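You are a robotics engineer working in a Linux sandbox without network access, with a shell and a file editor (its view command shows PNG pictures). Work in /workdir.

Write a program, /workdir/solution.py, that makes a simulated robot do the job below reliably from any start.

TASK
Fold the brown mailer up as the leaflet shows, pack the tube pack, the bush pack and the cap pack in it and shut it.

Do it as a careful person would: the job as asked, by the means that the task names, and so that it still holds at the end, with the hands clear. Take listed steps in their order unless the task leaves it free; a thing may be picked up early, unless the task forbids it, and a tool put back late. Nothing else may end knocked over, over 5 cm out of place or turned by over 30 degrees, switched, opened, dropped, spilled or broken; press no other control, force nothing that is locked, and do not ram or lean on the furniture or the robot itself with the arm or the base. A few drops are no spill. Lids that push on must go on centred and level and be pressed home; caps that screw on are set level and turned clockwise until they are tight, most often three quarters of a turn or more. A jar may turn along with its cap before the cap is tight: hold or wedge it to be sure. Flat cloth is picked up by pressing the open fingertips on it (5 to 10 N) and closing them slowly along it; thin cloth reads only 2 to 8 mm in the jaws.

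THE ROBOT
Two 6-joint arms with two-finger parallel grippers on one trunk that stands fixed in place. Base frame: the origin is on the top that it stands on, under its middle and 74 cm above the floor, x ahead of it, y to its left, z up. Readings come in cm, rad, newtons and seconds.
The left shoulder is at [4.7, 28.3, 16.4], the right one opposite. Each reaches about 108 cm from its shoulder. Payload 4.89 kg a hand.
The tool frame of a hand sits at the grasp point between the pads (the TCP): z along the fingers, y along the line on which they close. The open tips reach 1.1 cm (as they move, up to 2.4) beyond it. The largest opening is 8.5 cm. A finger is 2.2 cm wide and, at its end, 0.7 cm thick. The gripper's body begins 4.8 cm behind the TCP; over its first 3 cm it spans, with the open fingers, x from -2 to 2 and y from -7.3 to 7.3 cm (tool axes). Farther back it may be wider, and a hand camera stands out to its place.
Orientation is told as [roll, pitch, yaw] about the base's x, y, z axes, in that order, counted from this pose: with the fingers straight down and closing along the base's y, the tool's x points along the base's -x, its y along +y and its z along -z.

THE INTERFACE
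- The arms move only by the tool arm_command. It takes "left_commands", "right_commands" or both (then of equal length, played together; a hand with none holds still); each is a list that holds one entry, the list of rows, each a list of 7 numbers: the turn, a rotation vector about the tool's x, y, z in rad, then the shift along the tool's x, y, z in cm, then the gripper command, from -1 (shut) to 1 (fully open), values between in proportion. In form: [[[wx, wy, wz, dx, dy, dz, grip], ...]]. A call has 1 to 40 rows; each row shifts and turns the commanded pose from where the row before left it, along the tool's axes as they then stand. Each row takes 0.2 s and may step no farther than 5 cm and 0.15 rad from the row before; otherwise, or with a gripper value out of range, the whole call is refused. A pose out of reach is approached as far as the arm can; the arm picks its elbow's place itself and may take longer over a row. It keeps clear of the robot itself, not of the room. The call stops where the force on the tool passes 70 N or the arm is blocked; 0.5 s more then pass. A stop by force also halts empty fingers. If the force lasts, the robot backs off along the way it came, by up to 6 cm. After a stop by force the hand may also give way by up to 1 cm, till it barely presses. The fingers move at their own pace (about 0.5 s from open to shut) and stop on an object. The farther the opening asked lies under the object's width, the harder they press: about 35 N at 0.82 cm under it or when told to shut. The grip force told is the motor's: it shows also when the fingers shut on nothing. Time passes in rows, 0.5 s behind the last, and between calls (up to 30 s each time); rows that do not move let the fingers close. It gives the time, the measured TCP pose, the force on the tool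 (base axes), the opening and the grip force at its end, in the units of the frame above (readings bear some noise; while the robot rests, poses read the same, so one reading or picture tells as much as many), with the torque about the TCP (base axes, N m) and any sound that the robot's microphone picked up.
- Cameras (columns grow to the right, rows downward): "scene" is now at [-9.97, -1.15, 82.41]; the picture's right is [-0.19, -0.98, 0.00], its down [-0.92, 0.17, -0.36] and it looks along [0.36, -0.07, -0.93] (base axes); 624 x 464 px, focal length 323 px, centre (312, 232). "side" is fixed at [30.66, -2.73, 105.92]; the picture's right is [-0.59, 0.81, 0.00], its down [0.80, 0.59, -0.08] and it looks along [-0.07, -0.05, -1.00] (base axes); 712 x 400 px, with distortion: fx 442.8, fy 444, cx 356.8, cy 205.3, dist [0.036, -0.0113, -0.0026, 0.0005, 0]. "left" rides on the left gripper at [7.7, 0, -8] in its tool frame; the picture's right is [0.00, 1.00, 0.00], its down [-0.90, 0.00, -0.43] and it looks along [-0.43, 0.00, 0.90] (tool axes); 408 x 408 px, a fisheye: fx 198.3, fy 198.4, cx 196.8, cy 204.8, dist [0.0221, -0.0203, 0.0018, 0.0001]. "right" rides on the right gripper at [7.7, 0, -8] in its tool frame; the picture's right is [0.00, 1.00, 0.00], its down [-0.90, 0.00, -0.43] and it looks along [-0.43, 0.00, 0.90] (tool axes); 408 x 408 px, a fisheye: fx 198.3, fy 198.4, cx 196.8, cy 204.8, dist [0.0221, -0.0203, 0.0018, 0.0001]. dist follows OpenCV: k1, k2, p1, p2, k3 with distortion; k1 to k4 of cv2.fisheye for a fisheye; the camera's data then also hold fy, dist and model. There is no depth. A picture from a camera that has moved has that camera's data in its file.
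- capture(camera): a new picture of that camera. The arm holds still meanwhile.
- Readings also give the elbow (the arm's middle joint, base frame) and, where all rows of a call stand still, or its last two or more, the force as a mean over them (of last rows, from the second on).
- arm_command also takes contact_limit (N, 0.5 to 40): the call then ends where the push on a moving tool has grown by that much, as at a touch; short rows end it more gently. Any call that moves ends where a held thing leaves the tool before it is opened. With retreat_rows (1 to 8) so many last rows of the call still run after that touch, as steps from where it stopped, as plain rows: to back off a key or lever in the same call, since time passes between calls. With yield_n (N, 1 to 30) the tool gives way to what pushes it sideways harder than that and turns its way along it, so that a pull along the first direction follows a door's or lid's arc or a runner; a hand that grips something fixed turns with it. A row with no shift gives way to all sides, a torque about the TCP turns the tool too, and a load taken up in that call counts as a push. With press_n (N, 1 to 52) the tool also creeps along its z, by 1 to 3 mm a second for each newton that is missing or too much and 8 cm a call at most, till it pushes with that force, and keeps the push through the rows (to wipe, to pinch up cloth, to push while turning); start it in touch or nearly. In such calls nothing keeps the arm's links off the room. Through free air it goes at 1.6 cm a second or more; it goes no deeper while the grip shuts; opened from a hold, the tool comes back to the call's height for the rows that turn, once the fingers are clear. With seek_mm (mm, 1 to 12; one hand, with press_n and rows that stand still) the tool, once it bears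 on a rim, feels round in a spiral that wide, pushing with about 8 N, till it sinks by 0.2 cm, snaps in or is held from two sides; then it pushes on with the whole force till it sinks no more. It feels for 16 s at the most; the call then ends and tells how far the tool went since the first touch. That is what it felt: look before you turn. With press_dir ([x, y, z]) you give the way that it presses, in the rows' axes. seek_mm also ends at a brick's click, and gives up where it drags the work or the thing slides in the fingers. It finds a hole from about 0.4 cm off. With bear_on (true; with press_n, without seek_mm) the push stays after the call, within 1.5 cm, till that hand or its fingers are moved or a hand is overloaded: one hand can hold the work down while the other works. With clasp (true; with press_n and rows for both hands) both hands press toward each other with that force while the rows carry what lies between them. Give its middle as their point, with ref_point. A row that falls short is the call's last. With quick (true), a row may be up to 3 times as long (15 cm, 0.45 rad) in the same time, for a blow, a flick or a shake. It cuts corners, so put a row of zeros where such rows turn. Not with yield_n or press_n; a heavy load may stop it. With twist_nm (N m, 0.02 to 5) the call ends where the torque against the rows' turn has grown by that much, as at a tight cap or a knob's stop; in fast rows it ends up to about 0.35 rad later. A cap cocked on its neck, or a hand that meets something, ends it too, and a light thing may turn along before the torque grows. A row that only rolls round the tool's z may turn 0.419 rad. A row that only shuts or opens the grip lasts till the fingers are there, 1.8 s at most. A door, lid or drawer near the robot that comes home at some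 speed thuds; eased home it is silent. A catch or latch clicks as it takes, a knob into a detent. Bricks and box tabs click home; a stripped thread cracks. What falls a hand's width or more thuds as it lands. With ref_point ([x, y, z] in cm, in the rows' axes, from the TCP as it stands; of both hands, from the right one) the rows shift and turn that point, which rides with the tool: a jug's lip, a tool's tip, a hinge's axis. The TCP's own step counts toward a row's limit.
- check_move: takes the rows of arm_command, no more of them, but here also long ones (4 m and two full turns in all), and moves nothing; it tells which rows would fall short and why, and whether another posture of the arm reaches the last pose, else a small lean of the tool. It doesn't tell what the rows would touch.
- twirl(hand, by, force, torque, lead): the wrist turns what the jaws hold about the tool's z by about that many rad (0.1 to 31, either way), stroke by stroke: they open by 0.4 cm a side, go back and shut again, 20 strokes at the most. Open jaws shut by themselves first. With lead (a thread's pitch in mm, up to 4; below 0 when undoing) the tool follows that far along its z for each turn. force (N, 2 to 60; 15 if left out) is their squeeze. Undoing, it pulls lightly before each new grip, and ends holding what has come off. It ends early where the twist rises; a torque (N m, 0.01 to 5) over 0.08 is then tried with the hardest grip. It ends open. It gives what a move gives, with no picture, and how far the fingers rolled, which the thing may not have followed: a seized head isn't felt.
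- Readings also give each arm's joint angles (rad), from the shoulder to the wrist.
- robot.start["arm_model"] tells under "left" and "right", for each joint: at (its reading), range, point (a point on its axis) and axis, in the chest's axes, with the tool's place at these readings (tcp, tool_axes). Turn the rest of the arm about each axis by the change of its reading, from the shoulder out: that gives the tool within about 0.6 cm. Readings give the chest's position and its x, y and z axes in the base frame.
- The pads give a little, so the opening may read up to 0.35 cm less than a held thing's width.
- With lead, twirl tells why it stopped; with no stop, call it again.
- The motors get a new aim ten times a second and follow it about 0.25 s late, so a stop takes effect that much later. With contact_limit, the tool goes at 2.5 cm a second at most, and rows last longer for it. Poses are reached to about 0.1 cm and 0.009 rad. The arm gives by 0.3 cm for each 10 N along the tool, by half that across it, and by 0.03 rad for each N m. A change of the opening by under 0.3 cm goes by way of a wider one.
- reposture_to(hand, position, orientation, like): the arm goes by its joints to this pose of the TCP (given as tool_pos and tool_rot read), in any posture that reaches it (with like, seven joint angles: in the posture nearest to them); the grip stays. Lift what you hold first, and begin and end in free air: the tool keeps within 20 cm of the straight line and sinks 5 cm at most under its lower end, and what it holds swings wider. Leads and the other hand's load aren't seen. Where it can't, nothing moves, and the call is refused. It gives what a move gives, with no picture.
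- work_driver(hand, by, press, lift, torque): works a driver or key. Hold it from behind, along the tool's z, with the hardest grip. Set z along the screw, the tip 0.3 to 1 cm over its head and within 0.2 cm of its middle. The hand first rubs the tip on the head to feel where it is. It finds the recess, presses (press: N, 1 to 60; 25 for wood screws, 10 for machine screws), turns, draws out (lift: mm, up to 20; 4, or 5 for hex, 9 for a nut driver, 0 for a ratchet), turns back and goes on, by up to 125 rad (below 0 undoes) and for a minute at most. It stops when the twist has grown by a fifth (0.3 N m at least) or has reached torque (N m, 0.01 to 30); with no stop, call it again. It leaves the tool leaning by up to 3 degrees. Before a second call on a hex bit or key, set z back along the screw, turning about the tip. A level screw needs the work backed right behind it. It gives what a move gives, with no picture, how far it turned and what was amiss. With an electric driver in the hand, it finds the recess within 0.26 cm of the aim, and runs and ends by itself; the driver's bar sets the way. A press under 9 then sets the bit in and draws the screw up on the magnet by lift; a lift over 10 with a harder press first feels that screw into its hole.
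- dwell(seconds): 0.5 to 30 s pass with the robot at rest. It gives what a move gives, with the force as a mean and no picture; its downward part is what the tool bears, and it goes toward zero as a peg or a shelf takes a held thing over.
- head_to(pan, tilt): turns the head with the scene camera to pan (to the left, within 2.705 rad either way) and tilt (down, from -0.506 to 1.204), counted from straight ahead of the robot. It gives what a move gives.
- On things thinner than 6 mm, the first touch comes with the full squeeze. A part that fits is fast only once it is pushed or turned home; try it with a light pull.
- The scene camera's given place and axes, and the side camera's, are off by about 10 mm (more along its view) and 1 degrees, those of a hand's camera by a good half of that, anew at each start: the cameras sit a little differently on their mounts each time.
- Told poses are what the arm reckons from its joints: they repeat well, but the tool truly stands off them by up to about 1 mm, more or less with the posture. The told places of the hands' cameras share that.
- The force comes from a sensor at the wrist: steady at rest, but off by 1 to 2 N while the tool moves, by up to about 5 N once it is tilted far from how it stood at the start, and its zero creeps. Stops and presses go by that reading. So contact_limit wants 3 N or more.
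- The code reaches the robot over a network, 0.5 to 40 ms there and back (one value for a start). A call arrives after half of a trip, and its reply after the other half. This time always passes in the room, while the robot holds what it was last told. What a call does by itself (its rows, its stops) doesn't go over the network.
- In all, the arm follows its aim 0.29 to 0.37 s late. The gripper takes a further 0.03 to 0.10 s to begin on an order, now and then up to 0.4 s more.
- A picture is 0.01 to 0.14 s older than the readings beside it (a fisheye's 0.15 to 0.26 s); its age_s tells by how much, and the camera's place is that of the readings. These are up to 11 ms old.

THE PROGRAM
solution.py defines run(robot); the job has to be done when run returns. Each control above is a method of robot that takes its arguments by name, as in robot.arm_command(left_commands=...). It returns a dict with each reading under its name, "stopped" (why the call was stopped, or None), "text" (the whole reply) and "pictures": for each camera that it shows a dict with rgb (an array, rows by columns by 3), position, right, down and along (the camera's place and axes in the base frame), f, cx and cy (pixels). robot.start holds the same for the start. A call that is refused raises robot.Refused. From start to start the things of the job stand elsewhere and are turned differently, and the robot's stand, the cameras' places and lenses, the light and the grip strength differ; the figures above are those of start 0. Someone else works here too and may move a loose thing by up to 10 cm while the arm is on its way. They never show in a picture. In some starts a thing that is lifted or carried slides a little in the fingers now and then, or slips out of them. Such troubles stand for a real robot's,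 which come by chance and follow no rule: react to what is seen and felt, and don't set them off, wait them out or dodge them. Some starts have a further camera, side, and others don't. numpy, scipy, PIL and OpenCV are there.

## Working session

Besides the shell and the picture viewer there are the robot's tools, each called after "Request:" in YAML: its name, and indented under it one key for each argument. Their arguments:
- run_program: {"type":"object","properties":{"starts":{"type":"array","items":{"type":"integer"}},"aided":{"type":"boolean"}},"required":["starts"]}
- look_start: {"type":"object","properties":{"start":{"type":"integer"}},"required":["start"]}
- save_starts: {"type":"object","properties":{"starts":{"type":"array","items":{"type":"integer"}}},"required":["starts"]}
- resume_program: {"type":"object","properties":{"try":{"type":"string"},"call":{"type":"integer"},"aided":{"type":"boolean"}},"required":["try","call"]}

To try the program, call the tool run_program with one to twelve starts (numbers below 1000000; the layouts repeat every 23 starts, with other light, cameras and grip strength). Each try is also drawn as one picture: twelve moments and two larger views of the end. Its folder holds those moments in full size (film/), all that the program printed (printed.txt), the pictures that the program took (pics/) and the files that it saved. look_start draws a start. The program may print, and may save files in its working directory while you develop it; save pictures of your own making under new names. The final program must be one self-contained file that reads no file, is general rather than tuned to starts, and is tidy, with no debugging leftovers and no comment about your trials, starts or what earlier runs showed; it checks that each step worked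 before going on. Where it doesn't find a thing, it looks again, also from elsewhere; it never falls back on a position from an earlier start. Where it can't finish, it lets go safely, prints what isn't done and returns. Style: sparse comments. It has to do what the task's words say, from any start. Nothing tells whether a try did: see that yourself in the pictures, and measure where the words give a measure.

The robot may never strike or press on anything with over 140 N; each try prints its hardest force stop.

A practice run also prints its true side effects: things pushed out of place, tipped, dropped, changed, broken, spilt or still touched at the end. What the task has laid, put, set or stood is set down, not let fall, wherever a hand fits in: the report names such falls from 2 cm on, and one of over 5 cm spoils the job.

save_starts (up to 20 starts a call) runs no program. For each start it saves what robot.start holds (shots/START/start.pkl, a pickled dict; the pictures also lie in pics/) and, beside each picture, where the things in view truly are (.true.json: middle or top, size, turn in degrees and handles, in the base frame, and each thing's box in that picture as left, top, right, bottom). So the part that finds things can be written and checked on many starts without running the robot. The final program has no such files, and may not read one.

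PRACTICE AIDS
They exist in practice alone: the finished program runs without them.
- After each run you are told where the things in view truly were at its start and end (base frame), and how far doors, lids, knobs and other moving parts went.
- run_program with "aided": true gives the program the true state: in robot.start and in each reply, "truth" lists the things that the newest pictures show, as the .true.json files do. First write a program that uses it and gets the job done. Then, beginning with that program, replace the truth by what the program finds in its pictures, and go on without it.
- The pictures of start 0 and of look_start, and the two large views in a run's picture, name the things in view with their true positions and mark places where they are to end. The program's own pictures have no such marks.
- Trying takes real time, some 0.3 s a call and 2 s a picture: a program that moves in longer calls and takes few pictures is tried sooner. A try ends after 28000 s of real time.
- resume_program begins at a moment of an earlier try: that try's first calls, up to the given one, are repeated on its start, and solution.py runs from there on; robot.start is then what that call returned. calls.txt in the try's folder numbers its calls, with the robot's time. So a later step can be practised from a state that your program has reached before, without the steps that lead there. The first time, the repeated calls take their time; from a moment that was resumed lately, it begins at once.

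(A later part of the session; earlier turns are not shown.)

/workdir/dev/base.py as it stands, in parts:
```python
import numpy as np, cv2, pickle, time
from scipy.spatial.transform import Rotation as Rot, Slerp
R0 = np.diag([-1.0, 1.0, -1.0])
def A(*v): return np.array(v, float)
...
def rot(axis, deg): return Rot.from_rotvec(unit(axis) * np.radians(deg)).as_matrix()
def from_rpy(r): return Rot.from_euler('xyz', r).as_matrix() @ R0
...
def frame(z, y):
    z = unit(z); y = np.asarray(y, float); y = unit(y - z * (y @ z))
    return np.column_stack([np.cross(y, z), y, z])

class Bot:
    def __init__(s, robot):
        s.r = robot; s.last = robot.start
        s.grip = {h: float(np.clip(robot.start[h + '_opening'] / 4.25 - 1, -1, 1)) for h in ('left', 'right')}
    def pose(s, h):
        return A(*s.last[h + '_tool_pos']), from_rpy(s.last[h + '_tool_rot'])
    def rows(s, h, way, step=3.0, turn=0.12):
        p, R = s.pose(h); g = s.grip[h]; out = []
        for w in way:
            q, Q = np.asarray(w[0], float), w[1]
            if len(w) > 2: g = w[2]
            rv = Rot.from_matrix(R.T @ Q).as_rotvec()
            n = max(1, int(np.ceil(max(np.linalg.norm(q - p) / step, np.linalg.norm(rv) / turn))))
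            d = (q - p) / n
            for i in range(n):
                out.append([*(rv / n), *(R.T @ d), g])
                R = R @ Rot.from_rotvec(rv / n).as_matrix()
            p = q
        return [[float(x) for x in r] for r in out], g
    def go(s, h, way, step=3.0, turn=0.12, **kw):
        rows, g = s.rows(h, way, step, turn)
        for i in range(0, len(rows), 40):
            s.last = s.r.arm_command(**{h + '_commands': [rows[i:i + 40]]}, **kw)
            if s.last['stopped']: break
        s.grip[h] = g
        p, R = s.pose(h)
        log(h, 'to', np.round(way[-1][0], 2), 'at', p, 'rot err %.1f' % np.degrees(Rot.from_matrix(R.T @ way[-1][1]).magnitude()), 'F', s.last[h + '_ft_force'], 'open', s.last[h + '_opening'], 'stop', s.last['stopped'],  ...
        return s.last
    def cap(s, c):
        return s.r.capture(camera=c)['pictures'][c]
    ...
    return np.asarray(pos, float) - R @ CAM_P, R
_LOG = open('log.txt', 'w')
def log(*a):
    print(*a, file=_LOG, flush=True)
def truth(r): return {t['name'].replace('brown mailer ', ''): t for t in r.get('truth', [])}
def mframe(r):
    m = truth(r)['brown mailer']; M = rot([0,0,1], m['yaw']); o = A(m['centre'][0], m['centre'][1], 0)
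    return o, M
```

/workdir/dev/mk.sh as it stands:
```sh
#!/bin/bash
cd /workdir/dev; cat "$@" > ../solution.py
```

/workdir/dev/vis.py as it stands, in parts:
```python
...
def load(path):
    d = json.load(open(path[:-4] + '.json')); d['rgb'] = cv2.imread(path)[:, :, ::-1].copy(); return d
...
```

View /workdir/pics/m.png

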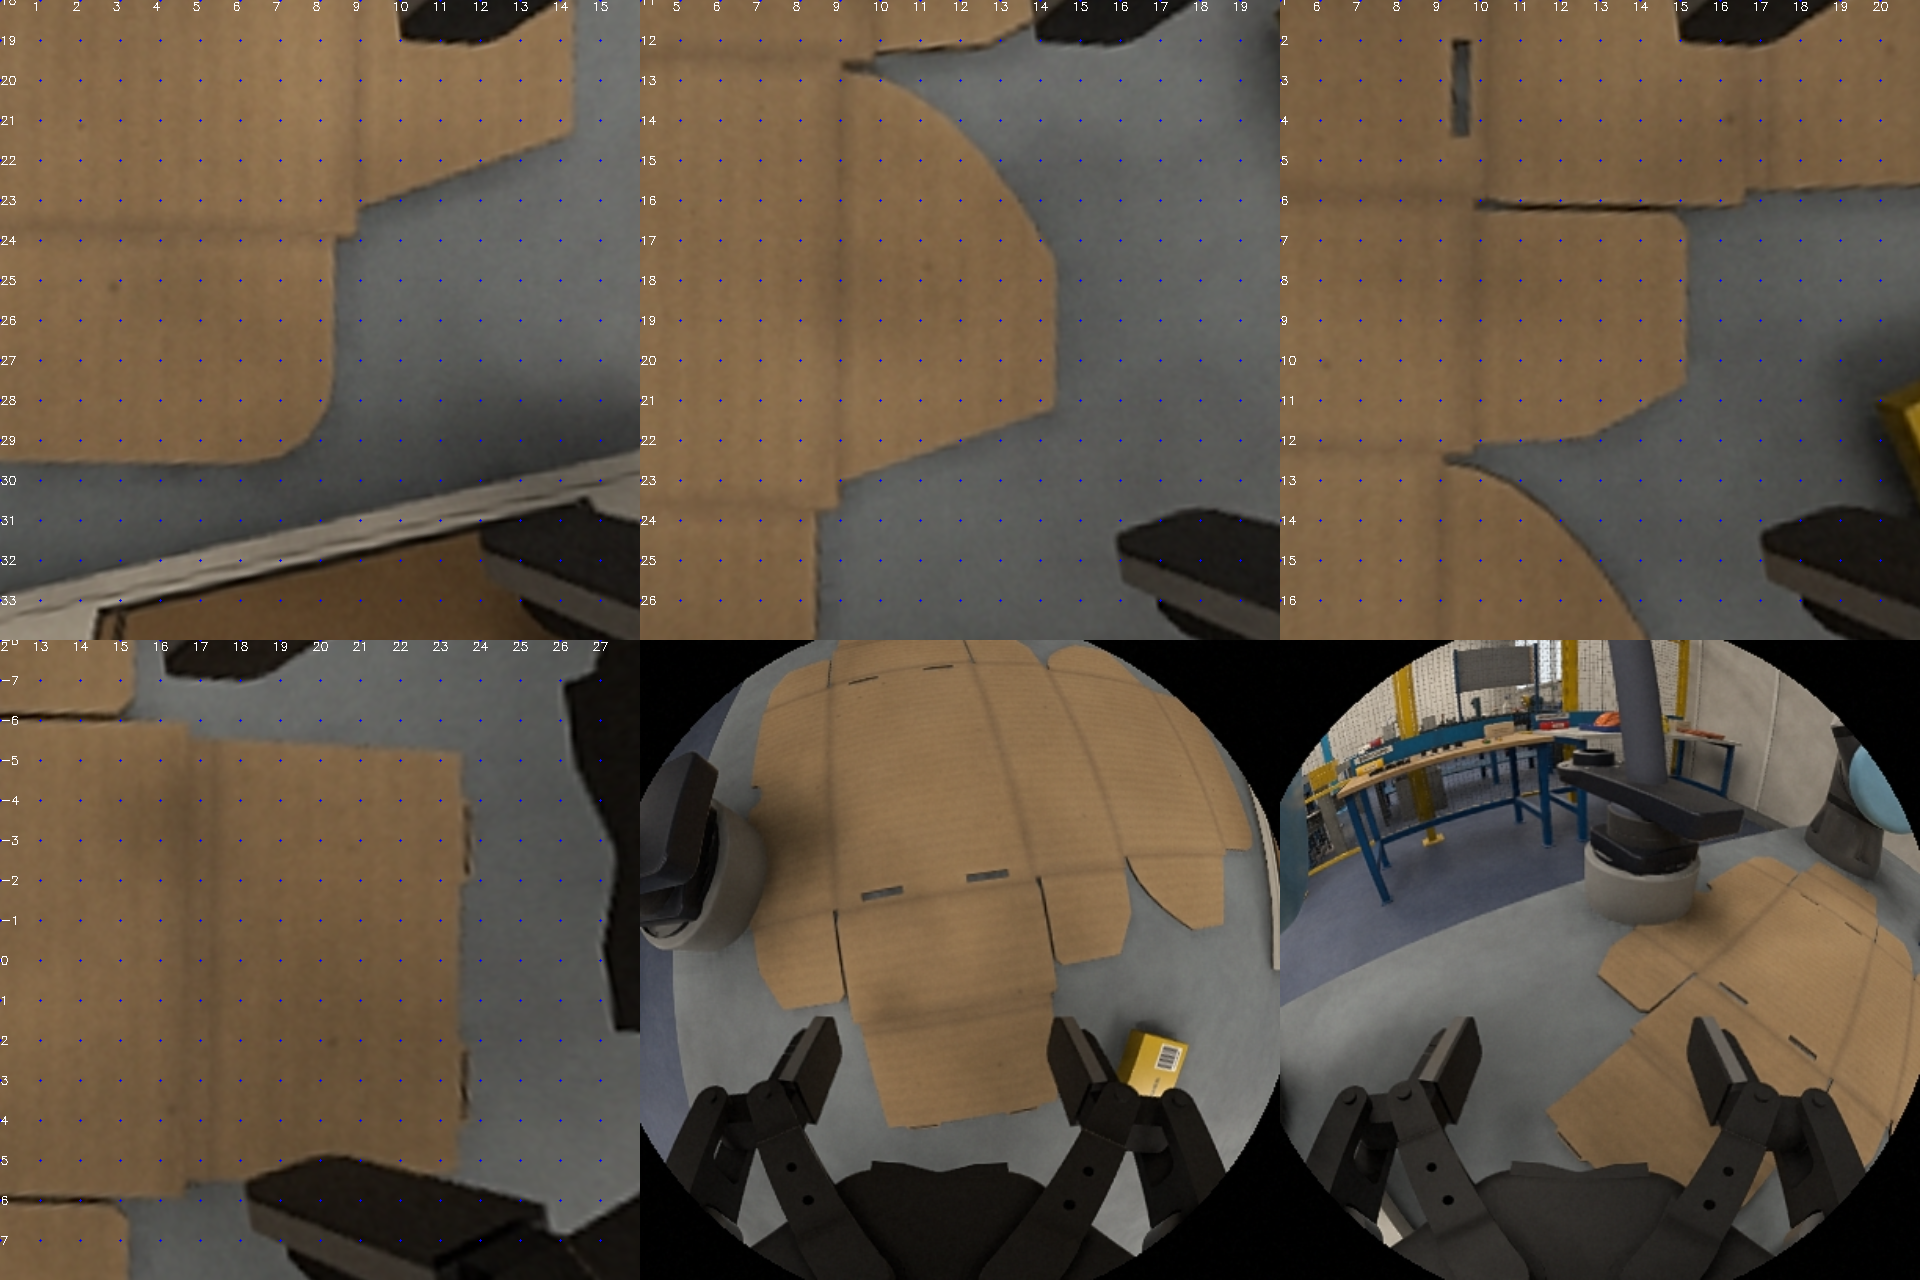

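```bash
cd /workdir/dev && cat >> base.py <<'EOF'
SH = {'front wall':'FW','back wall':'BW','lid':'LID','tuck flap':'TK','left front ear':'lFE','right front ear':'rFE','left back ear':'lBE','right back ear':'rBE','left outer wall':'lO','left wall top':'lT','left inner wall':'lI','right outer wall':'rO','right wall top':'rT','right inner wall':'rI','left lid wing':'lW','right lid wing':'rW'}
def state(r):
    t = truth(r); m = t.get('brown mailer', {})
    return '%s y%s t%s ' % (m.get('centre'), m.get('yaw'), m.get('tilt')) + ' '.join('%s=%.0f' % (SH[k], t[k]['now']) for k in SH if k in t and abs(t[k]['now']) > 0.6) + ' ?' + ','.join(SH[k] for k in SH if k not in t)
EOF
python3 - <<'EOF'
s=open('base.py').read()
i=s.index("        log(h, 'to'"); j=s.index("\n",i)
s=s[:i]+"        log(h[0], 'err', np.round(p-way[-1][0], 2), 'z %.2f r%.1f' % (p[2],np.degrees(Rot.from_matrix(R.T @ way[-1][1]).magnitude())), 'FL', s.last['left_ft_force'], 'FR', s.last['right_ft_force'], 'op', s.last[h + '_opening'], s.last['stopped'] or '', state(s.last), [l for l in s.last['text'].split('\\n') if 'sound' in l or 'hear' in l] or '')"+s[j:]
open('base.py','w').write(s)
EOF
cat > e1.py <<'EOF'
def run(robot):
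    b = Bot(robot)
    o, M = mframe(robot.start)
    W = lambda *p: o + M @ A(*p)
    for h,s in (('left',1),('right',-1)):
        p,R=b.pose(h)
        b.go(h, [(A(p[0],p[1],38), R0),(A(38,s*30,30), R0)])
    RL = M @ frame([-0.55,0,-0.83],[1,0,0])
    tip = lambda p,R,d=2.4: p - R[:,2]*d
    b.go('left', [(tip(W(6,1,10),RL), RL,-1),(tip(W(6,1,1.5),RL), RL)])
    b.go('left', [(tip(W(6,1,-0.5),RL), RL)], contact_limit=8, step=0.2)
    b.go('left', [b.pose('left')]*3)
    b.go('left', [b.pose('left')]*3)
    RR = M @ frame([0,0,-1],[0,1,0])
    b.go('right', [(tip(W(-5,-13.6,8),RR), RR,-1),(tip(W(-5,-13.6,1),RR), RR)])
    b.go('right', [(tip(W(-5,-13.6,-1),RR), RR)], contact_limit=4, step=0.1)
    b.cap('right')
    z0 = b.pose('right')[0][2]
    b.go('right', [b.pose('right')]*3)
    b.go('right', [(W(-5,-13.6,z0+0.12), RR)])
    b.go('right', [(W(-5,-13.3,z0+0.12), RR)])
    b.go('right', [(W(-5,-13.1,z0+0.12), RR)])
    b.go('right', [(W(-5,-12.9,z0+0.12), RR)])
    for a in (3,6,10,15,20,30):
        t=np.radians(a); L=6.3
        b.go('right', [(W(-5,-5.9-0.7-L*np.cos(t),z0+0.12+L*np.sin(t)), RR)], step=0.3)
    b.cap('right'); b.cap('side')
    b.go('right', [b.pose('right')])
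    for v in (-11,-9,-7.5,-6.6):
        b.go('right', [(W(-5,v,z0+3.3), RR)], step=0.5)
    b.cap('right')
    b.go('right', [(W(-5,-14,z0+3.3), RR)], step=1)
    b.cap('right')
    b.go('right', [b.pose('right')]*20)
EOF
./mk.sh base.py e1.py
```

```text
(no output)
```

Request:
run_program:
  starts: [22]
  aided: true

```text
start 22: the program ran to its end; ended at 54 s after 32 calls; force stops 0; side effects: none; picture: runs/007_start22/film.png
truly, at the start (base frame, cm): brown mailer middle [24.3, 2.3, 0.2], turned 98.0 degrees; tube pack middle [22.5, -30.3, 0.9], turned 122.0 degrees; brown mailer inside top [23.9, 2.2, 0.3], turned 98.0 degrees; bush pack middle [19.7, 36.3, 0.9], turned 66.0 degrees; cap pack middle [32.7, 33.8, 0.9], turned -84.0 degrees; brown mailer left front ear middle [35.0, -8.9, 0.2], turned to -0.0 degrees (shut 90.0, open 0.0); brown mailer front wall middle [33.3, 3.6, 0.2], turned to 0.0 degrees (shut 90.0, open 0.0); brown mailer left outer wall middle [26.2, -11.2, 0.2], turned to -0.0 degrees (shut 90.0, open 0.0)
truly, at the end (base frame, cm): brown mailer middle [24.3, 2.3, 0.2], turned 98.0 degrees; tube pack middle [22.5, -30.3, 0.9], turned 122.0 degrees; brown mailer inside top [23.9, 2.2, 0.3], turned 98.0 degrees; bush pack middle [19.7, 36.3, 0.9], turned 66.0 degrees; cap pack middle [32.7, 33.8, 0.9], turned -84.0 degrees; brown mailer front wall middle [33.3, 3.6, 0.2], turned to -0.0 degrees (shut 90.0, open 0.0); brown mailer left front ear middle [35.0, -8.9, 0.2], turned to -0.0 degrees (shut 90.0, open 0.0); brown mailer right outer wall middle [22.4, 15.8, 0.2], turned to -0.0 degrees (shut 90.0, open 0.0); brown mailer right back ear middle [13.6, 13.5, 0.2], turned to 0.0 degrees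 (shut 90.0, open 0.0); brown mailer right wall top middle [21.9, 19.3, 0.2], turned to 0.0 degrees (shut 90.0, open 0.0); brown mailer back wall middle [15.2, 1.0, 0.2], turned to -0.0 degrees (shut 90.0, open 0.0); brown mailer right front ear middle [31.4, 16.1, 0.2], turned to -0.0 degrees (shut 90.0, open 0.0); brown mailer right inner wall middle [21.4, 22.8, 0.2], turned to 0.0 degrees (shut 90.0, open 0.0); brown mailer left outer wall middle [26.2, -11.2, 0.2], turned to -0.0 degrees (shut 90.0, open 0.0); brown mailer left wall top middle [26.7, -14.7, 0.2], turned to 0.0 degrees (shut 90.0, open 0.0); brown mailer right lid wing middle [4.6, 11.3, 0.2], turned to 0.0 degrees (shut 90.0, open 0.0)
truly, parts that move: brown mailer left front ear turns from 90 (shut) to 0 (open) degrees: -0 at the start, -0 to -0 on the way, -0 at the end; brown mailer front wall turns from 90 (shut) to 0 (open) degrees: 0 at the start, 0 to 0 on the way, -0 at the end; brown mailer left outer wall turns from 90 (shut) to 0 (open) degrees: -0 at the start, -0 to -0 on the way, -0 at the end; brown mailer right front ear turns from 90 (shut) to 0 (open) degrees: -0 at the start, -0 to -0 on the way, -0 at the end; brown mailer right inner wall turns from 90 (shut) to 0 (open) degrees: 0 at the start, 0 to 0 on the way, 0 at the end; brown mailer right wall top turns from 90 (shut) to 0 (open) degrees: 0 at the start, 0 to 0 on the way, 0 at the end; brown mailer right outer wall turns from 90 (shut) to 0 (open) degrees: -0 at the start, -0 to -0 on the way, -0 at the end; brown mailer right back ear turns from 90 (shut) to 0 (open) degrees: 0 at the start, 0 to 0 on the way, 0 at the end
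```

```bash
cd /workdir; cat $(ls -d runs/* | tail -1)/log.txt
```

```text
l err [-0.02 -0.02 -0.03] z 29.97 r0.2 FL [0.3, 0.2, -0.5] FR [0.3, 0.6, -0.5] op 8.51  [24.3, 2.3, 0.2] y98.0 t0  ?BW,LID,TK,lBE,lT,lI,lW,rW 
r err [ 0.03 -0.01 -0.07] z 29.93 r0.2 FL [-0.1, -0.6, 0.4] FR [0.1, 0.6, -0.4] op 8.51  [24.3, 2.3, 0.2] y98.0 t0  ?BW,LID,TK,lW,rW 
l err [-0.06  0.03  6.64] z 10.14 r0.1 FL [1.5, 0.3, 0.2] FR [-0.2, 0.1, -0.7] op 0.0  [24.3, 2.3, 0.2] y98.0 t0  ?TK,lFE,lT,lI,lW 
l err [-0.05  0.03  8.64] z 10.14 r0.2 FL [1.8, 0.4, 0.1] FR [0.2, 0.6, -0.2] op 0.0  [24.3, 2.3, 0.2] y98.0 t0  ?TK,lFE,lT,lI,lW 
l err [0. 0. 0.] z 10.14 r0.0 FL [1.9, 0.7, -0.1] FR [0.5, 0.5, 0.1] op 0.0  [24.3, 2.3, 0.2] y98.0 t0  ?TK,lFE,lT,lI,lW 
l err [ 0.   -0.01  0.  ] z 10.14 r0.0 FL [1.7, 0.8, 0.0] FR [0.4, 0.5, -0.1] op 0.0  [24.3, 2.3, 0.2] y98.0 t0  ?TK,lFE,lT,lI,lW 
r err [-0.05  0.11  0.1 ] z 3.50 r0.2 FL [1.6, 0.8, -0.1] FR [0.0, 0.4, 0.4] op 0.0  [24.3, 2.3, 0.2] y98.0 t0  ?LID,TK,lBE,lI,lW 
r err [-0.07 -0.    1.03] z 2.43 r0.1 FL [1.6, 0.8, -0.2] FR [0.3, 0.1, 1.0] op 0.0 stopped in row 14 (right hand): the force on the tool changed by as much as was asked; the commanded pose now lies on the row's line, as far along as the tool got [24.3, 2.3, 0.2] y98.0 t0  ?LID,TK,lBE,lI,lW 
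r err [0. 0. 0.] z 2.43 r0.0 FL [1.7, 0.7, -0.3] FR [0.0, 0.4, 1.2] op 0.0  [24.3, 2.3, 0.2] y98.0 t0  ?LID,TK,lBE,lI,lW 
r err [ 0.01  0.01 -0.03] z 2.52 r0.7 FL [1.3, 0.9, -0.2] FR [0.7, 0.3, 0.2] op 0.0  [24.3, 2.3, 0.2] y98.0 t0  ?LID,TK,lBE,lI,lW 
r err [-0.01 -0.06 -0.  ] z 2.55 r0.1 FL [1.7, 0.8, -0.2] FR [0.2, 0.2, -0.4] op 0.0  [24.3, 2.3, 0.2] y98.0 t0  ?LID,TK,lBE,lI,lW 
r err [-0.03  0.08 -0.03] z 2.52 r0.1 FL [1.7, 0.5, -0.3] FR [-0.2, -0.1, 0.0] op 0.0  [24.3, 2.3, 0.2] y98.0 t0  ?LID,TK,lBE,lI,lW 
r err [ 0.06 -0.01  0.07] z 2.62 r0.4 FL [1.5, 0.7, -0.2] FR [0.3, 0.5, 0.1] op 0.0  [24.3, 2.3, 0.2] y98.0 t0  ?LID,TK,lBE,lI,lW 
r err [-0.05 -0.05 -0.03] z 2.85 r0.1 FL [1.6, 0.4, -0.4] FR [0.3, 0.7, -0.5] op 0.0  [24.3, 2.3, 0.2] y98.0 t0  ?LID,TK,lBE,lI,lW 
r err [-0.02 -0.04 -0.04] z 3.17 r0.1 FL [1.5, 0.7, -0.2] FR [0.6, -0.3, -0.1] op 0.0  [24.3, 2.3, 0.2] y98.0 t0  ?LID,TK,lBE,lI,lW 
r err [0.01 0.07 0.07] z 3.71 r0.4 FL [1.4, 0.8, -0.4] FR [0.3, 0.5, -0.4] op 0.0  [24.3, 2.3, 0.2] y98.0 t0  ?LID,TK,lBE,lI,lW 
r err [ 0.02 -0.01 -0.  ] z 4.18 r0.2 FL [1.4, 0.5, -0.4] FR [-0.4, 1.1, -0.3] op 0.0  [24.3, 2.3, 0.2] y98.0 t0  ?LID,TK,lBE,lI,lW 
r err [-0.01 -0.    0.01] z 4.71 r0.5 FL [1.4, 0.6, -0.4] FR [-0.1, 0.0, -0.6] op 0.0  [24.3, 2.3, 0.2] y98.0 t0  ?LID,TK,lBE,lI,lW 
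r err [ 0.03  0.07 -0.06] z 5.64 r0.4 FL [1.6, 0.5, -0.6] FR [0.6, 0.5, -0.5] op 0.0  [24.3, 2.3, 0.2] y98.0 t0  ?LID,TK,lBE,lI,lW 
r err [ 0.   -0.01 -0.01] z 5.63 r0.0 FL [1.4, 0.7, -0.3] FR [0.1, 0.3, -0.1] op 0.0  [24.3, 2.3, 0.2] y98.0 t0  ?LID,TK,lBE,lI,lW 
r err [ 0.   -0.06  0.01] z 5.74 r0.3 FL [1.5, 0.5, -0.5] FR [0.8, 0.1, -0.3] op 0.0  [24.3, 2.3, 0.2] y98.0 t0  ?LID,TK,lBE,lW,rW 
r err [-0.05  0.01  0.05] z 5.78 r0.4 FL [1.2, 0.7, -0.1] FR [0.4, 0.6, 0.2] op 0.0  [24.3, 2.3, 0.2] y98.0 t0  ?LID,TK,lBE,lW,rW 
r err [0.03 0.01 0.01] z 5.74 r0.3 FL [1.5, 0.7, -0.3] FR [0.0, 0.3, 0.3] op 0.0  [24.3, 2.3, 0.2] y98.0 t0  ?LID,TK,lBE,lW,rW 
r err [0.1  0.03 0.02] z 5.75 r0.4 FL [1.4, 0.3, -0.2] FR [-0.3, 0.3, -1.0] op 0.0  [24.3, 2.3, 0.2] y98.0 t0  ?LID,TK,lBE,lW,rW 
r err [-0.09 -0.05 -0.03] z 5.70 r0.4 FL [1.2, 0.6, -0.4] FR [-0.3, 0.4, 0.2] op 0.0  [24.3, 2.3, 0.2] y98.0 t0  ?LID,TK,lBE,lI,lW 
r err [-0.01  0.    0.  ] z 5.70 r0.1 FL [1.1, 0.7, -0.4] FR [0.1, 0.4, 0.5] op 0.0  [24.3, 2.3, 0.2] y98.0 t0  ?LID,TK,lBE,lI,lW 
```

```bash
cd /workdir/dev && cat > kin.py <<'EOF'

# ---------------------------------------------------------------- arm model
SIDE = {'left': 1.0, 'right': -1.0}
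LIMITS = np.array([[-2.967, 2.967], [-1.658, 1.955], [0.035, 2.862], [-1.152, 4.765], [-2.967, 2.967], [-3.054, 3.054]])

def posture(h, p, R):
    """Joint angles (elbow up) and link points for a tool pose, or None."""
    s = SIDE[h]; m = A(1, -s, 1)
    z, x = R[:, 2] * m, R[:, 0] * m
    w = p * m - 24.22 * z
    base = A(6, -42, 16.4); d = w - base
    r2 = d[0] ** 2 + d[1] ** 2 - 13.4 ** 2
    if r2 < 1: return None
    q1 = np.arctan2(d[1], d[0]) - np.arctan2(13.4, np.sqrt(r2))
    f, n, up = A(np.cos(q1), np.sin(q1), 0), A(-np.sin(q1), np.cos(q1), 0), A(0, 0, 1)
    q5 = np.arccos(np.clip(z @ n, -1, 1))
    k = np.cross(z, n) / max(np.sin(q5), 1e-6)
    c = w - 10 * k
    a, b = (c - base) @ f, c[2] - 16.4
    cq = (a * a + b * b - 42.5 ** 2 - 39.2 ** 2) / (2 * 42.5 * 39.2)
    if abs(cq) > 1: return None
    q3 = np.arccos(cq)
    q2 = np.arctan2(a, b) - np.arctan2(39.2 * np.sin(q3), 42.5 + 39.2 * cq)
    q4 = (q2 + q3 + np.arctan2(k[2], k @ f) - 1.8 + np.pi) % (2 * np.pi) + 1.8 - np.pi
    q6 = np.arctan2(np.cross(-k, x) @ z, -k @ x)
    e = base + 42.5 * (np.sin(q2) * f + np.cos(q2) * up)
    caps = [(base - 10 * up, base + 2 * up, 6), (base + 3.8 * n, base + 15.8 * n, 6), (base + 13.8 * n, e + 13.8 * n, 5),
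            (e + 2.7 * n, e + 14.7 * n, 5.5), (e + 0.7 * n, c - 12.7 * n, 3.8), (c - 14.7 * n, c - 0.7 * n, 4),
            (c - k, c + 11 * k, 4), (w - 2 * z, w + 12 * z, 4)]
    return A(q1, q2, q3, q4, q5, q6), [(u * m, v * m, r) for u, v, r in caps]
EOF
python3 - <<'EOF'
exec(open('base.py').read().replace("open('log.txt', 'w')","None")); exec(open('kin.py').read())
np.set_printoptions(precision=3,suppress=True)
for h,p,r,q in (('left',[50.54, 24.26, 26.17],[0,0,0],[0.096, -0.052, 0.0, 1.841, 1.789, 1.569, 0.094]),('left',[50.55, -0.49, 11.76],[0.0, -0.501, -0.066],[0.648, 0.347, 0.0, 2.004, 2.779, 1.838, 0.522]),('right',[25.04,-0.12,14.93],[0,0,0],[0.852, 0.005, 0.0, 2.094, 2.098, 1.576, 0.852])):
    print(posture(h,A(*p),from_rpy(r))[0],q)
EOF
```

```text
[ 0.096 -0.053  1.841  1.788  1.571  0.096] [0.096, -0.052, 0.0, 1.841, 1.789, 1.569, 0.094]
[0.648 0.347 2.003 2.778 1.838 0.523] [0.648, 0.347, 0.0, 2.004, 2.779, 1.838, 0.522]
[0.849 0.004 2.095 2.099 1.571 0.849] [0.852, 0.005, 0.0, 2.094, 2.098, 1.576, 0.852]
```

```bash
cd /workdir/dev && cat > e1.py <<'EOF'
def run(robot):
    b = Bot(robot)
    for h,s in (('left',1),('right',-1)):
        p,R=b.pose(h)
        b.go(h, [(A(p[0],p[1],38), R0),(A(38,s*30,30), R0)])
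    for i in range(6):
        r = robot.arm_command(right_commands=[[[0,0,0,0,0,0,1]]*2]); log('zero', r['right_tool_pos'], r['right_tool_rot'], r['left_tool_pos'])
    for i in range(24):
        r = robot.arm_command(right_commands=[[[0,0,0,0,(1 if i%2 else -1)*0.5,0,1]]*2]); log('alt', r['right_tool_pos'], r['right_tool_rot'], r['left_tool_pos'])
    for i in range(8):
        r = robot.arm_command(right_commands=[[[0,0,0,0,0,0.04,1]]*1]); log('small', r['right_tool_pos'], r['right_tool_rot'])
    b.last = r
    b.go('left', [(A(45,60,30), R0)])
    b.go('right', [(A(35,-5,20), R0)])
    rng = np.random.default_rng(0); data = []
    def probe(n, f):
      for i in range(n):
        tgt = f()
        az = rng.uniform(-np.pi, np.pi); lean = rng.uniform(0, 70)
        R = rot([np.cos(az), np.sin(az), 0], lean) @ rot([0,0,1], rng.uniform(-100, 150)) @ R0
        p, Q = b.pose('right'); n = np.linalg.norm(tgt - p)
        rows, _ = b.rows('right', [(tgt, R)], step=n/39.5, turn=10)
        r = robot.check_move(right_commands=[rows])
        data.append((p, Q, tgt, R, b.pose('left'), r['text']))
    probe(250, lambda: A(rng.uniform(0,30), rng.uniform(-40,10), rng.uniform(0,12)))
    b.go('right', [(A(35,-25,20), R0)])
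    b.go('left', [(A(30,8,10), R0)])
    probe(120, lambda: A(rng.uniform(22,38), rng.uniform(-5,12), rng.uniform(4,14)))
    pickle.dump(data, open('probe.pkl', 'wb'))
EOF
./mk.sh base.py e1.py
```

```text
(no output)
```

Request:
run_program:
  starts: [22]

```text
start 22: the program ran to its end; ended at 62 s after 414 calls; force stops 0; side effects: none; picture: runs/008_start22/film.png
truly, at the start (base frame, cm): brown mailer middle [24.3, 2.3, 0.2], turned 98.0 degrees; tube pack middle [22.5, -30.3, 0.9], turned 122.0 degrees; brown mailer inside top [23.9, 2.2, 0.3], turned 98.0 degrees; bush pack middle [19.7, 36.3, 0.9], turned 66.0 degrees; cap pack middle [32.7, 33.8, 0.9], turned -84.0 degrees; brown mailer left front ear middle [35.0, -8.9, 0.2], turned to -0.0 degrees (shut 90.0, open 0.0); brown mailer front wall middle [33.3, 3.6, 0.2], turned to 0.0 degrees (shut 90.0, open 0.0); brown mailer left outer wall middle [26.2, -11.2, 0.2], turned to -0.0 degrees (shut 90.0, open 0.0)
truly, at the end (base frame, cm): brown mailer middle [24.3, 2.3, 0.2], turned 98.0 degrees; tube pack middle [22.5, -30.3, 0.9], turned 122.0 degrees; brown mailer inside top [23.9, 2.2, 0.3], turned 98.0 degrees; bush pack middle [19.7, 36.3, 0.9], turned 66.0 degrees; cap pack middle [32.7, 33.8, 0.9], turned -84.0 degrees; brown mailer front wall middle [33.3, 3.6, 0.2], turned to 0.0 degrees (shut 90.0, open 0.0); brown mailer right front ear middle [31.4, 16.1, 0.2], turned to -0.0 degrees (shut 90.0, open 0.0); brown mailer right outer wall middle [22.4, 15.8, 0.2], turned to -0.0 degrees (shut 90.0, open 0.0); brown mailer right wall top middle [21.9, 19.3, 0.2], turned to 0.0 degrees (shut 90.0, open 0.0); brown mailer back wall middle [15.2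, 1.0, 0.2], turned to -0.0 degrees (shut 90.0, open 0.0); brown mailer right inner wall middle [21.4, 22.8, 0.2], turned to 0.0 degrees (shut 90.0, open 0.0); brown mailer right back ear middle [13.6, 13.5, 0.2], turned to 0.0 degrees (shut 90.0, open 0.0); brown mailer left front ear middle [35.0, -8.9, 0.2], turned to -0.0 degrees (shut 90.0, open 0.0); brown mailer left outer wall middle [26.2, -11.2, 0.2], turned to -0.0 degrees (shut 90.0, open 0.0); brown mailer left inner wall middle [27.2, -18.2, 0.2], turned to 0.0 degrees (shut 90.0, open 0.0); brown mailer left wall top middle [26.7, -14.7, 0.2], turned to 0.0 degrees (shut 90.0, open 0.0)
truly, parts that move: brown mailer left front ear turns from 90 (shut) to 0 (open) degrees: -0 at the start, -0 to -0 on the way, -0 at the end; brown mailer front wall turns from 90 (shut) to 0 (open) degrees: 0 at the start, 0 to 0 on the way, 0 at the end; brown mailer left outer wall turns from 90 (shut) to 0 (open) degrees: -0 at the start, -0 to -0 on the way, -0 at the end; brown mailer right front ear turns from 90 (shut) to 0 (open) degrees: -0 at the start, -0 to -0 on the way, -0 at the end; brown mailer right inner wall turns from 90 (shut) to 0 (open) degrees: 0 at the start, 0 to 0 on the way, 0 at the end; brown mailer right wall top turns from 90 (shut) to 0 (open) degrees: 0 at the start, 0 to 0 on the way, 0 at the end; brown mailer right outer wall turns from 90 (shut) to 0 (open) degrees: -0 at the start, -0 to -0 on the way, -0 at the end; brown mailer right back ear turns from 90 (shut) to 0 (open) degrees: 0 at the start, 0 to 0 on the way, 0 at the end
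```

```bash
cd /workdir; D=$(ls -d runs/* | tail -1); cut -c1-100 $D/log.txt; python3 - <<EOF
import pickle,re,collections
d=pickle.load(open('$D/probe.pkl','rb'))
print(collections.Counter(re.sub(r'[-\d.]+','#',x[-1].split('(')[1].split(';')[0]) if '(' in x[-1] else x[-1] for x in d))
print(d[-1][-1])
EOF
```

```text
l err [-0.02 -0.02 -0.03] z 29.97 r0.2 FL [0.3, 0.2, -0.5] FR [0.3, 0.6, -0.5] op 8.51  None yNone t
r err [ 0.03 -0.01 -0.07] z 29.93 r0.2 FL [-0.1, -0.6, 0.4] FR [0.1, 0.6, -0.4] op 8.51  None yNone 
zero [38.05, -29.98, 29.94] [-0.002, 0.0, -0.002] [38.0, 30.0, 29.99]
zero [38.05, -29.98, 29.95] [-0.002, 0.0, -0.002] [38.0, 30.0, 29.99]
zero [38.05, -29.98, 29.95] [-0.002, 0.0, -0.002] [38.0, 30.0, 29.99]
zero [38.05, -29.98, 29.94] [-0.002, 0.0, -0.002] [38.0, 30.0, 29.99]
zero [38.05, -29.98, 29.94] [-0.002, 0.0, -0.002] [38.0, 30.0, 29.99]
zero [38.05, -29.98, 29.95] [-0.002, 0.0, -0.002] [38.0, 30.0, 29.99]
alt [38.02, -31.0, 29.92] [0.0, 0.0, -0.002] [38.0, 30.0, 29.99]
alt [38.03, -29.94, 29.95] [-0.002, 0.0, -0.002] [38.0, 30.0, 29.99]
alt [38.01, -30.99, 29.9] [0.0, 0.0, -0.002] [38.0, 30.0, 29.99]
alt [38.0, -29.97, 29.91] [-0.002, 0.0, -0.002] [38.0, 30.0, 29.99]
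alt [37.98, -30.97, 29.9] [0.0, 0.0, -0.002] [38.0, 30.0, 29.99]
alt [37.99, -29.97, 29.94] [-0.002, 0.0, -0.002] [38.0, 30.0, 29.99]
alt [37.99, -30.92, 29.89] [0.0, 0.0, -0.002] [38.0, 30.0, 29.99]
alt [38.0, -29.97, 29.9] [-0.002, 0.0, -0.002] [38.0, 30.0, 29.99]
alt [37.98, -30.94, 30.0] [0.0, 0.0, -0.002] [38.0, 30.0, 29.99]
alt [38.0, -30.02, 29.99] [-0.002, 0.0, -0.002] [38.0, 30.0, 29.99]
alt [37.96, -30.95, 29.98] [0.0, 0.0, -0.002] [38.0, 30.0, 29.99]
alt [38.03, -29.97, 29.97] [-0.002, 0.0, -0.002] [38.0, 30.0, 29.99]
alt [37.99, -30.96, 29.97] [0.0, 0.0, -0.002] [38.0, 30.0, 29.99]
alt [37.99, -30.0, 29.98] [-0.002, 0.0, -0.002] [38.0, 30.0, 29.99]
alt [38.0, -30.98, 29.96] [0.0, 0.0, -0.002] [38.0, 30.0, 29.99]
alt [38.0, -29.94, 29.95] [-0.002, 0.0, -0.002] [38.0, 30.0, 29.99]
alt [37.98, -30.99, 29.93] [0.0, 0.0, -0.002] [38.0, 30.0, 29.99]
alt [37.99, -29.96, 29.93] [-0.002, 0.0, -0.002] [38.0, 30.0, 29.99]
alt [38.06, -30.98, 29.93] [0.0, 0.0, -0.002] [38.0, 30.0, 29.99]
alt [38.07, -30.01, 29.94] [-0.002, 0.0, -0.002] [38.0, 30.0, 29.99]
alt [38.07, -30.91, 29.93] [0.0, 0.0, -0.002] [38.0, 30.0, 29.99]
alt [38.07, -29.95, 29.92] [-0.002, 0.0, -0.002] [38.0, 30.0, 29.99]
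alt [38.05, -30.98, 29.98] [0.0, 0.0, -0.002] [38.0, 30.0, 29.99]
alt [38.06, -29.99, 29.94] [-0.002, 0.0, -0.002] [38.0, 30.0, 29.99]
small [38.06, -29.97, 29.91] [-0.002, 0.0, -0.002]
small [38.06, -29.97, 29.92] [-0.002, 0.0, -0.002]
small [38.06, -29.96, 29.8] [-0.002, 0.0, -0.002]
small [38.06, -29.96, 29.81] [-0.002, 0.0, -0.002]
small [38.06, -29.96, 29.81] [-0.002, 0.0, -0.002]
small [38.07, -29.96, 29.69] [-0.002, 0.0, -0.002]
small [38.07, -29.96, 29.7] [-0.002, 0.0, -0.002]
small [38.06, -29.95, 29.58] [-0.002, 0.0, -0.002]
l err [-0.01  0.04  0.02] z 30.02 r0.1 FL [0.0, -0.5, 0.4] FR [0.0, 0.2, -0.1] op 8.51  None yNone t
r err [-0.12 -0.06  0.03] z 20.03 r0.3 FL [-0.4, 0.2, 0.2] FR [0.7, 0.2, -0.2] op 8.51  None yNone t
r err [ 0.14 -0.02 -0.16] z 19.84 r0.7 FL [0.0, -0.1, 0.2] FR [-0.3, 0.8, 0.1] op 8.51  None yNone t
l err [-0.02  0.02  0.01] z 10.01 r0.2 FL [-0.2, -0.1, 0.3] FR [-0.1, 0.2, -0.5] op 8.51  None yNone
Counter({'every row is in reach': 205, "row #: the arm would meet the robot's body": 111, 'row #: the arm would meet the other arm': 54})
right hand would fall short: row 33, 34, 35, 36, 37, 38, 39, 40 (row 33: the arm would meet the other arm; short by 0.9 cm and 0.035 rad; no clear posture reaches the last pose from here; it does with the tool turned by [-0.105, 0.506, -0.017] rad about the base axes)
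```

```bash
cd /workdir/dev && cat >> kin.py <<'EOF'

def seg_dist(a, b, c, d):
    """Distances between segments a-b and c-d (arrays that broadcast)."""
    u, v, w = b - a, d - c, a - c
    uu, vv, uv = (u * u).sum(-1) + 1e-9, (v * v).sum(-1) + 1e-9, (u * v).sum(-1)
    uw, vw = (u * w).sum(-1), (v * w).sum(-1)
    s = np.clip((uv * vw - vv * uw) / (uu * vv - uv * uv + 1e-9), 0, 1)
    t = np.clip((uv * s + vw) / vv, 0, 1)
    s = np.clip((uv * t - uw) / uu, 0, 1)
    return np.linalg.norm(w + s[..., None] * u - t[..., None] * v, axis=-1)

def hand_caps(p, R, grip):
    g = (grip + 1) * 2.125
    L = [((0, -1.5, -12), (0, -1.5, -8), 3), ((0, 1.5, -12), (0, 1.5, -8), 3), ((7.7, 0, -10), (4, 0, -13), 2.2)]
    for s in (-1, 1):
        L += [((0, s * 4.3, -8), (0, s * (g + 1.8), -3), 1.8), ((0, s * (g + 0.3), -2), (0, s * (g + 0.3), 1.2 - 0.3 * g), 1.1)]
    return [(p + R @ A(*a), p + R @ A(*b), r) for a, b, r in L]

def gaps(U, V):
    a, b, r = (np.array(x) for x in zip(*U)); c, d, q = (np.array(x) for x in zip(*V))
    return seg_dist(a[:, None], b[:, None], c[None], d[None]) - r[:, None] - q[None]
POST = [(A(0, 0, 0), A(0, 0, 5), 4.5), (A(-7, 0, 10), A(5, 0, 10), 3), (A(-1, 0, 10), A(-14, 0, 75), 2.5)]
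EOF
python3 - <<'EOF'
exec(open('base.py').read().replace("open('log.txt', 'w')","None")); exec(open('kin.py').read())
np.set_printoptions(precision=1,suppress=True,linewidth=200)
import re, collections
d=pickle.load(open('../runs/008_start22/probe.pkl','rb'))
res=collections.defaultdict(list); okmin=collections.defaultdict(list)
def ev(p,R,L):
    P=posture('right',p,R)
    if P is None: return None
    c=P[1]+hand_caps(p,R,1); cl=posture('left',*L)[1]+hand_caps(*L,1)
    out={}
    G=gaps(c[5:],c[:3]); i,j=np.unravel_index(G.argmin(),G.shape); out['self']=(G.min(),i+5,j)
    G=gaps(c[8:],c[4:5]); i,j=np.unravel_index(G.argmin(),G.shape); out['fore']=(G.min(),i+8,4)
    G=gaps(c,POST); i,j=np.unravel_index(G.argmin(),G.shape); out['post']=(G.min(),i,j)
    G=gaps(c,cl); i,j=np.unravel_index(G.argmin(),G.shape); out['other']=(G.min(),i,j)
    return out
for p,Q,t,R,L,txt in d:
    rv=Rot.from_matrix(Q.T@R).as_rotvec()
    at=lambda k:(p+(t-p)*k/40,Q@Rot.from_rotvec(rv*k/40).as_matrix())
    if '(' in txt:
        k=int(re.search(r'\(row (\d+)',txt)[1]); e=ev(*at(k-0.5),L)
        if e is None: res['none'].append(0); continue
        n='other' if 'other arm' in txt else min(('self','fore','post'),key=lambda n:e[n][0])
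        res[(n,int(e[n][1]),int(e[n][2]))].append(e[n][0])
    else:
        e=ev(*at(40),L)
        for n in e: okmin[n].append(e[n][0])
for k in sorted(res,key=str): print(k,np.sort(res[k]))
for k in okmin: print('ok',k,np.sort(okmin[k])[:12])
EOF
```

```text
('other', 10, 10) [-2.5 -2.3]
('other', 10, 11) [-2.8]
('other', 10, 7) [-5.7 -4.  -3.7]
('other', 10, 8) [-4.6 -2.3]
('other', 13, 11) [-3.3 -3.1 -2.9 -2.1 -2.  -1.9]
('other', 13, 7) [-2.7]
('other', 13, 8) [-3.]
('other', 6, 6) [-1.5 -1.5 -1.4 -1.4 -1.3 -1.2 -1.2 -1.1 -1.1 -1.1 -1.1 -1.  -1.  -1.  -0.9 -0.9 -0.8 -0.8 -0.6 -0.4 -0.3]
('other', 6, 7) [-1.1 -1.  -0.8 -0.7]
('other', 7, 10) [-2.  -0.8 -0.5]
('other', 7, 6) [-1.3 -1.2 -0.8 -0.4 -0.2]
('other', 8, 11) [-2.8]
('other', 9, 11) [-4.3 -2.9]
('other', 9, 8) [-3.2 -2.6]
('post', 10, 1) [-3.4 -1.3 -1.3]
('post', 10, 2) [-1.  -0.9 -0.8 -0.2 -0. ]
('post', 11, 1) [-3.3 -1.4 -0.2  0.4]
('post', 12, 0) [1.4]
('post', 12, 1) [-2.4]
('post', 13, 0) [-0.4]
('post', 13, 1) [-2.8 -2.8 -1.8 -1.6]
('post', 14, 1) [-3.6 -3.4 -3.1 -1.5 -1.2 -0.9]
('post', 6, 2) [-1.1 -0.9  0.2]
('post', 7, 1) [-3.5]
('post', 7, 2) [-0.6 -0.3 -0.2]
('post', 9, 1) [-1.1]
('self', 10, 1) [0.2 0.3 0.4 0.6 1.1 1.3 1.3 1.6 1.8 2.  2.  2.1 2.3 2.4 2.7 2.8 2.9 3.1 3.2]
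('self', 11, 1) [1.4 1.8 2.2 2.3 2.3 2.7 2.7 2.8 3.2 3.3 3.3 3.7]
('self', 12, 0) [2.2]
('self', 12, 1) [2.4]
('self', 13, 1) [0.7 2.3 2.4 2.4 2.6]
('self', 5, 0) [3.1 3.1 3.1 3.2 3.2 3.3 3.3 3.4 3.4 3.4 3.4 3.5 3.5 3.5 3.5 3.5 3.5 3.6 3.6 3.7 3.7 3.8 3.8 3.9 3.9 4.  4.  4.1 4.1 4.2 4.2]
('self', 6, 1) [3.3 3.4]
('self', 6, 2) [3.1 3.6 3.6 3.7 3.7 3.8 4.2]
ok self [2.4 2.9 3.7 3.8 4.2 4.3 4.3 4.4 4.4 4.4 4.4 4.7]
ok fore [0.4 3.9 4.  4.5 4.6 5.2 5.5 5.6 5.9 6.1 6.1 6.3]
ok post [-4.8 -2.4 -2.3 -2.1 -1.6 -1.1 -0.9 -0.5  0.2  0.3  0.4  0.4]
ok other [-4.8 -4.7 -3.8 -3.7 -3.6 -3.5 -3.4 -3.4 -3.4 -3.3 -3.3 -3.3]
```

```bash
cd /workdir/dev && cat > bot.py <<'EOF'

def margin(h, p, R, grip=-1, other=None, detail=False):
    P = posture(h, p, R)
    if P is None: return -50.0
    q, c = P; c = c + hand_caps(p, R, grip)
    m = dict(lim=20 * np.minimum(q - LIMITS[:, 0], LIMITS[:, 1] - q).min() - 0.6, sing=20 * (min(q[4], np.pi - q[4]) - 0.3),
             wrist=gaps(c[5:8], c[:3]).min() - 4.3, hand=gaps(c[8:], c[:3]).min() - 3.7, fore=gaps(c[8:], c[4:5]).min() - 3,
             post=gaps(c, POST).min() - 1, table=min(min(a[2], b[2]) - r for a, b, r in c[4:11]) - 0.5)
    if other is not None:
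        o = posture('left' if h == 'right' else 'right', *other[:2])
        m['other'] = gaps(c, o[1] + hand_caps(*other)).min() if o else -50
    return {k: round(float(v), 1) for k, v in m.items()} if detail else min(m.values())

class Bot:
    def __init__(s, robot):
        s.r = robot; s.last = robot.start
        s.cmd = {h: (*s.pose(h), float(np.clip(robot.start[h + '_opening'] / 4.25 - 1, -1, 1))) for h in SIDE}
    def pose(s, h):
        return A(*s.last[h + '_tool_pos']), from_rpy(s.last[h + '_tool_rot'])
    def force(s, h): return A(*s.last[h + '_ft_force'])
    def move(s, left=None, right=None, step=3.0, turn=0.12, tag='', **kw):
        ways = {h: w for h, w in (('left', left), ('right', right)) if w}
        n = max(map(len, ways.values()))
        path = {h: [s.cmd[h]] for h in ways}
        for i in range(n):
            seg = {}
            for h, w in ways.items():
                p, R, g = path[h][-1]; t = w[min(i, len(w) - 1)]
                seg[h] = p, R, np.asarray(t[0], float) - p, Rot.from_matrix(R.T @ t[1]).as_rotvec(), float(t[2]) if len(t) > 2 else g
            k = max(1, *(int(np.ceil(max(np.linalg.norm(d) / step, np.linalg.norm(w) / turn) - 1e-6)) for _, _, d, w, _ in seg.values()))
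            for h, (p, R, d, w, g) in seg.items():
                path[h] += [(p + d * j / k, R @ Rot.from_rotvec(w * j / k).as_matrix(), g) for j in range(1, k + 1)]
        total = len(next(iter(path.values()))) - 1
        for i in range(0, total, 40):
            part = {h: P[i:i + 41] for h, P in path.items()}
            rows = {h + '_commands': [[[*map(float, Rot.from_matrix(a[1].T @ b[1]).as_rotvec()), *map(float, a[1].T @ (b[0] - a[0])), b[2]] for a, b in zip(P, P[1:])]] for h, P in part.items()}
            s.last = s.r.arm_command(**rows, **kw)
            for h, P in part.items():
                s.cmd[h] = P[-1]
                if s.last['stopped']:
                    k = re.search(r'row (\d+)', s.last['stopped']); k = int(k[1]) if k else len(P) - 1
                    a, b = P[k - 1], P[k]; d = b[0] - a[0]
                    f = (s.pose(h)[0] - a[0]) @ d / (d @ d + 1e-9)
                    s.cmd[h] = (a[0] + f * d, b[1], b[2])
            if s.last['stopped']: break
        msg = tag
        for h in ways:
            p, R = s.pose(h); e = p - s.cmd[h][0]
            msg += ' %s e%s z%.2f op%.2f' % (h[0], np.round(e, 2), p[2], s.last[h + '_opening'])
            er = np.degrees(Rot.from_matrix(R.T @ s.cmd[h][1]).magnitude())
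            if er > 1.5 or np.linalg.norm(e) > 0.7: msg += ' SHORT r%.0f' % er
        snd = [l for l in s.last['text'].split('\n') if not l.startswith(('left', 'right', 'chest', 'head', 'clock', 'stopped'))]
        log('#%d' % s.calls(), msg, 'FL', *s.last['left_ft_force'], 'FR', *s.last['right_ft_force'], (s.last['stopped'] or '')[:50], state(s.last), *snd)
        return s.last
    def calls(s): return getattr(s.r, 'n', 0)
    def go(s, h, way, **kw): return s.move(**{h: way}, **kw)
    def cap(s, c): return s.r.capture(camera=c)['pictures'][c]
class Count:
    def __init__(s, r): s._r = r; s.n = 0; s.start = r.start; s.Refused = r.Refused
    def __getattr__(s, k):
        def f(**kw):
            s.n += 1; return getattr(s._r, k)(**kw)
        return f
def tip(p, R, g=-1, d=2.4): return (np.asarray(p, float) - R[:, 2] * d, R, g)
EOF
python3 - <<'EOF'
s=open('base.py').read()
i=s.index("class Bot"); j=s.index("CAM_P")
s=s[:i]+s[j:]
s=s.replace("pickle, time","pickle, time, re").replace("""+ ' ?' + ','.join(SH[k] for k in SH if k not in t)""","""+ ' ?' + ','.join(SH[k] for k in SH if k not in t and SH[k] in WATCH)""")+"WATCH = []\n"
open('base.py','w').write(s)
EOF
cat > off.py <<'EOF'
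for f in ('base.py','kin.py','bot.py'): exec(open('/workdir/dev/'+f).read().replace("open('log.txt', 'w')","None"))
np.set_printoptions(precision=2,suppress=True,linewidth=200)
def lean(az,deg):
    "fingers point down; the wrist lies toward azimuth az"
    a=np.radians(az); t=np.radians(deg)
    return -A(np.cos(a)*np.sin(t),np.sin(a)*np.sin(t),np.cos(t))
EOF
python3 - <<'EOF'
exec(open('off.py').read())
print('left arm, max lean toward azimuth (wrist side), tip at z=1')
AZ=range(0,360,30)
print('        ',*['%3d'%a for a in AZ])
for x in (18,24,30,36,42):
  for y in (20,10,0,-10,-20):
    row=[]
    for az in AZ:
        ok=[d for d in range(0,81,5) if max(margin('left',*tip(A(x,y,1),rot(lean(az,d),r)@frame(lean(az,d),[0.01,1,0]))) for r in (0,90,180,270))>0]
        row.append('%3d'%max(ok) if ok else '  -')
    print('%3d %3d '%(x,y),*row)
EOF
```

```text
left arm, max lean toward azimuth (wrist side), tip at z=1
           0  30  60  90 120 150 180 210 240 270 300 330
 18  20   75  70   0   0   0   0   0  60  50  75  70  70
 18  10   75  70  70  15  15  20  65  35  40  75  70  70
 18   0   75  70  70  35  45  30  25  30  65  75  70  70
 18 -10   75  70  70  60  40  30  20  65  60  75  70  70
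 18 -20   75  70  70  60  30  30  65  55  40  50  65  70
 24  20   75  70  70   5   5   5   5  60  60  75  70  70
 24  10   75  70  70  25  20  25  65  45  65  75  70  70
 24   0   75  70  70  50  45  60  40  45  65  75  70  70
 24 -10   75  70  70  60  60  40  35  65  65  75  70  70
 24 -20   75  70  70  60  40  35  60  55  45  60  60  70
 30  20   75  70  70  75  10  10  15  65  65  75  70  70
 30  10   75  70  70  40  25  30  65  55  65  75  70  70
 30   0   75  70  70  70  55  60  45  60  65  75  70  70
 30 -10   75  70  70  60  60  45  40  65  65  75  70  70
 30 -20   75  70  70  60  60  40  60  60  65  55  50  65
 36  20   75  70  70  75  20  20  30  65  65  75  70  70
 36  10   75  70  70  75  35  45  60  65  65  75  70  70
 36   0   75  70  70  70  60  60  55  60  65  75  70  70
 36 -10   75  70  70  65  60  60  45  65  65  75  70  70
 36 -20   75  70  70  60  60  60  65  65  65  50  45  55
 42  20   75  70  70  75  40  30  50  65  70  65  70  70
 42  10   75  70  70  75  65  55  60  65  65  75  70  70
 42   0   75  70  70  70  60  60  60  65  65  75  70  70
 42 -10   75  70  70  65  60  60  65  65  65  70  60  65
 42 -20   65  70  70  60  60  60  65  65  65  45  40  45
```

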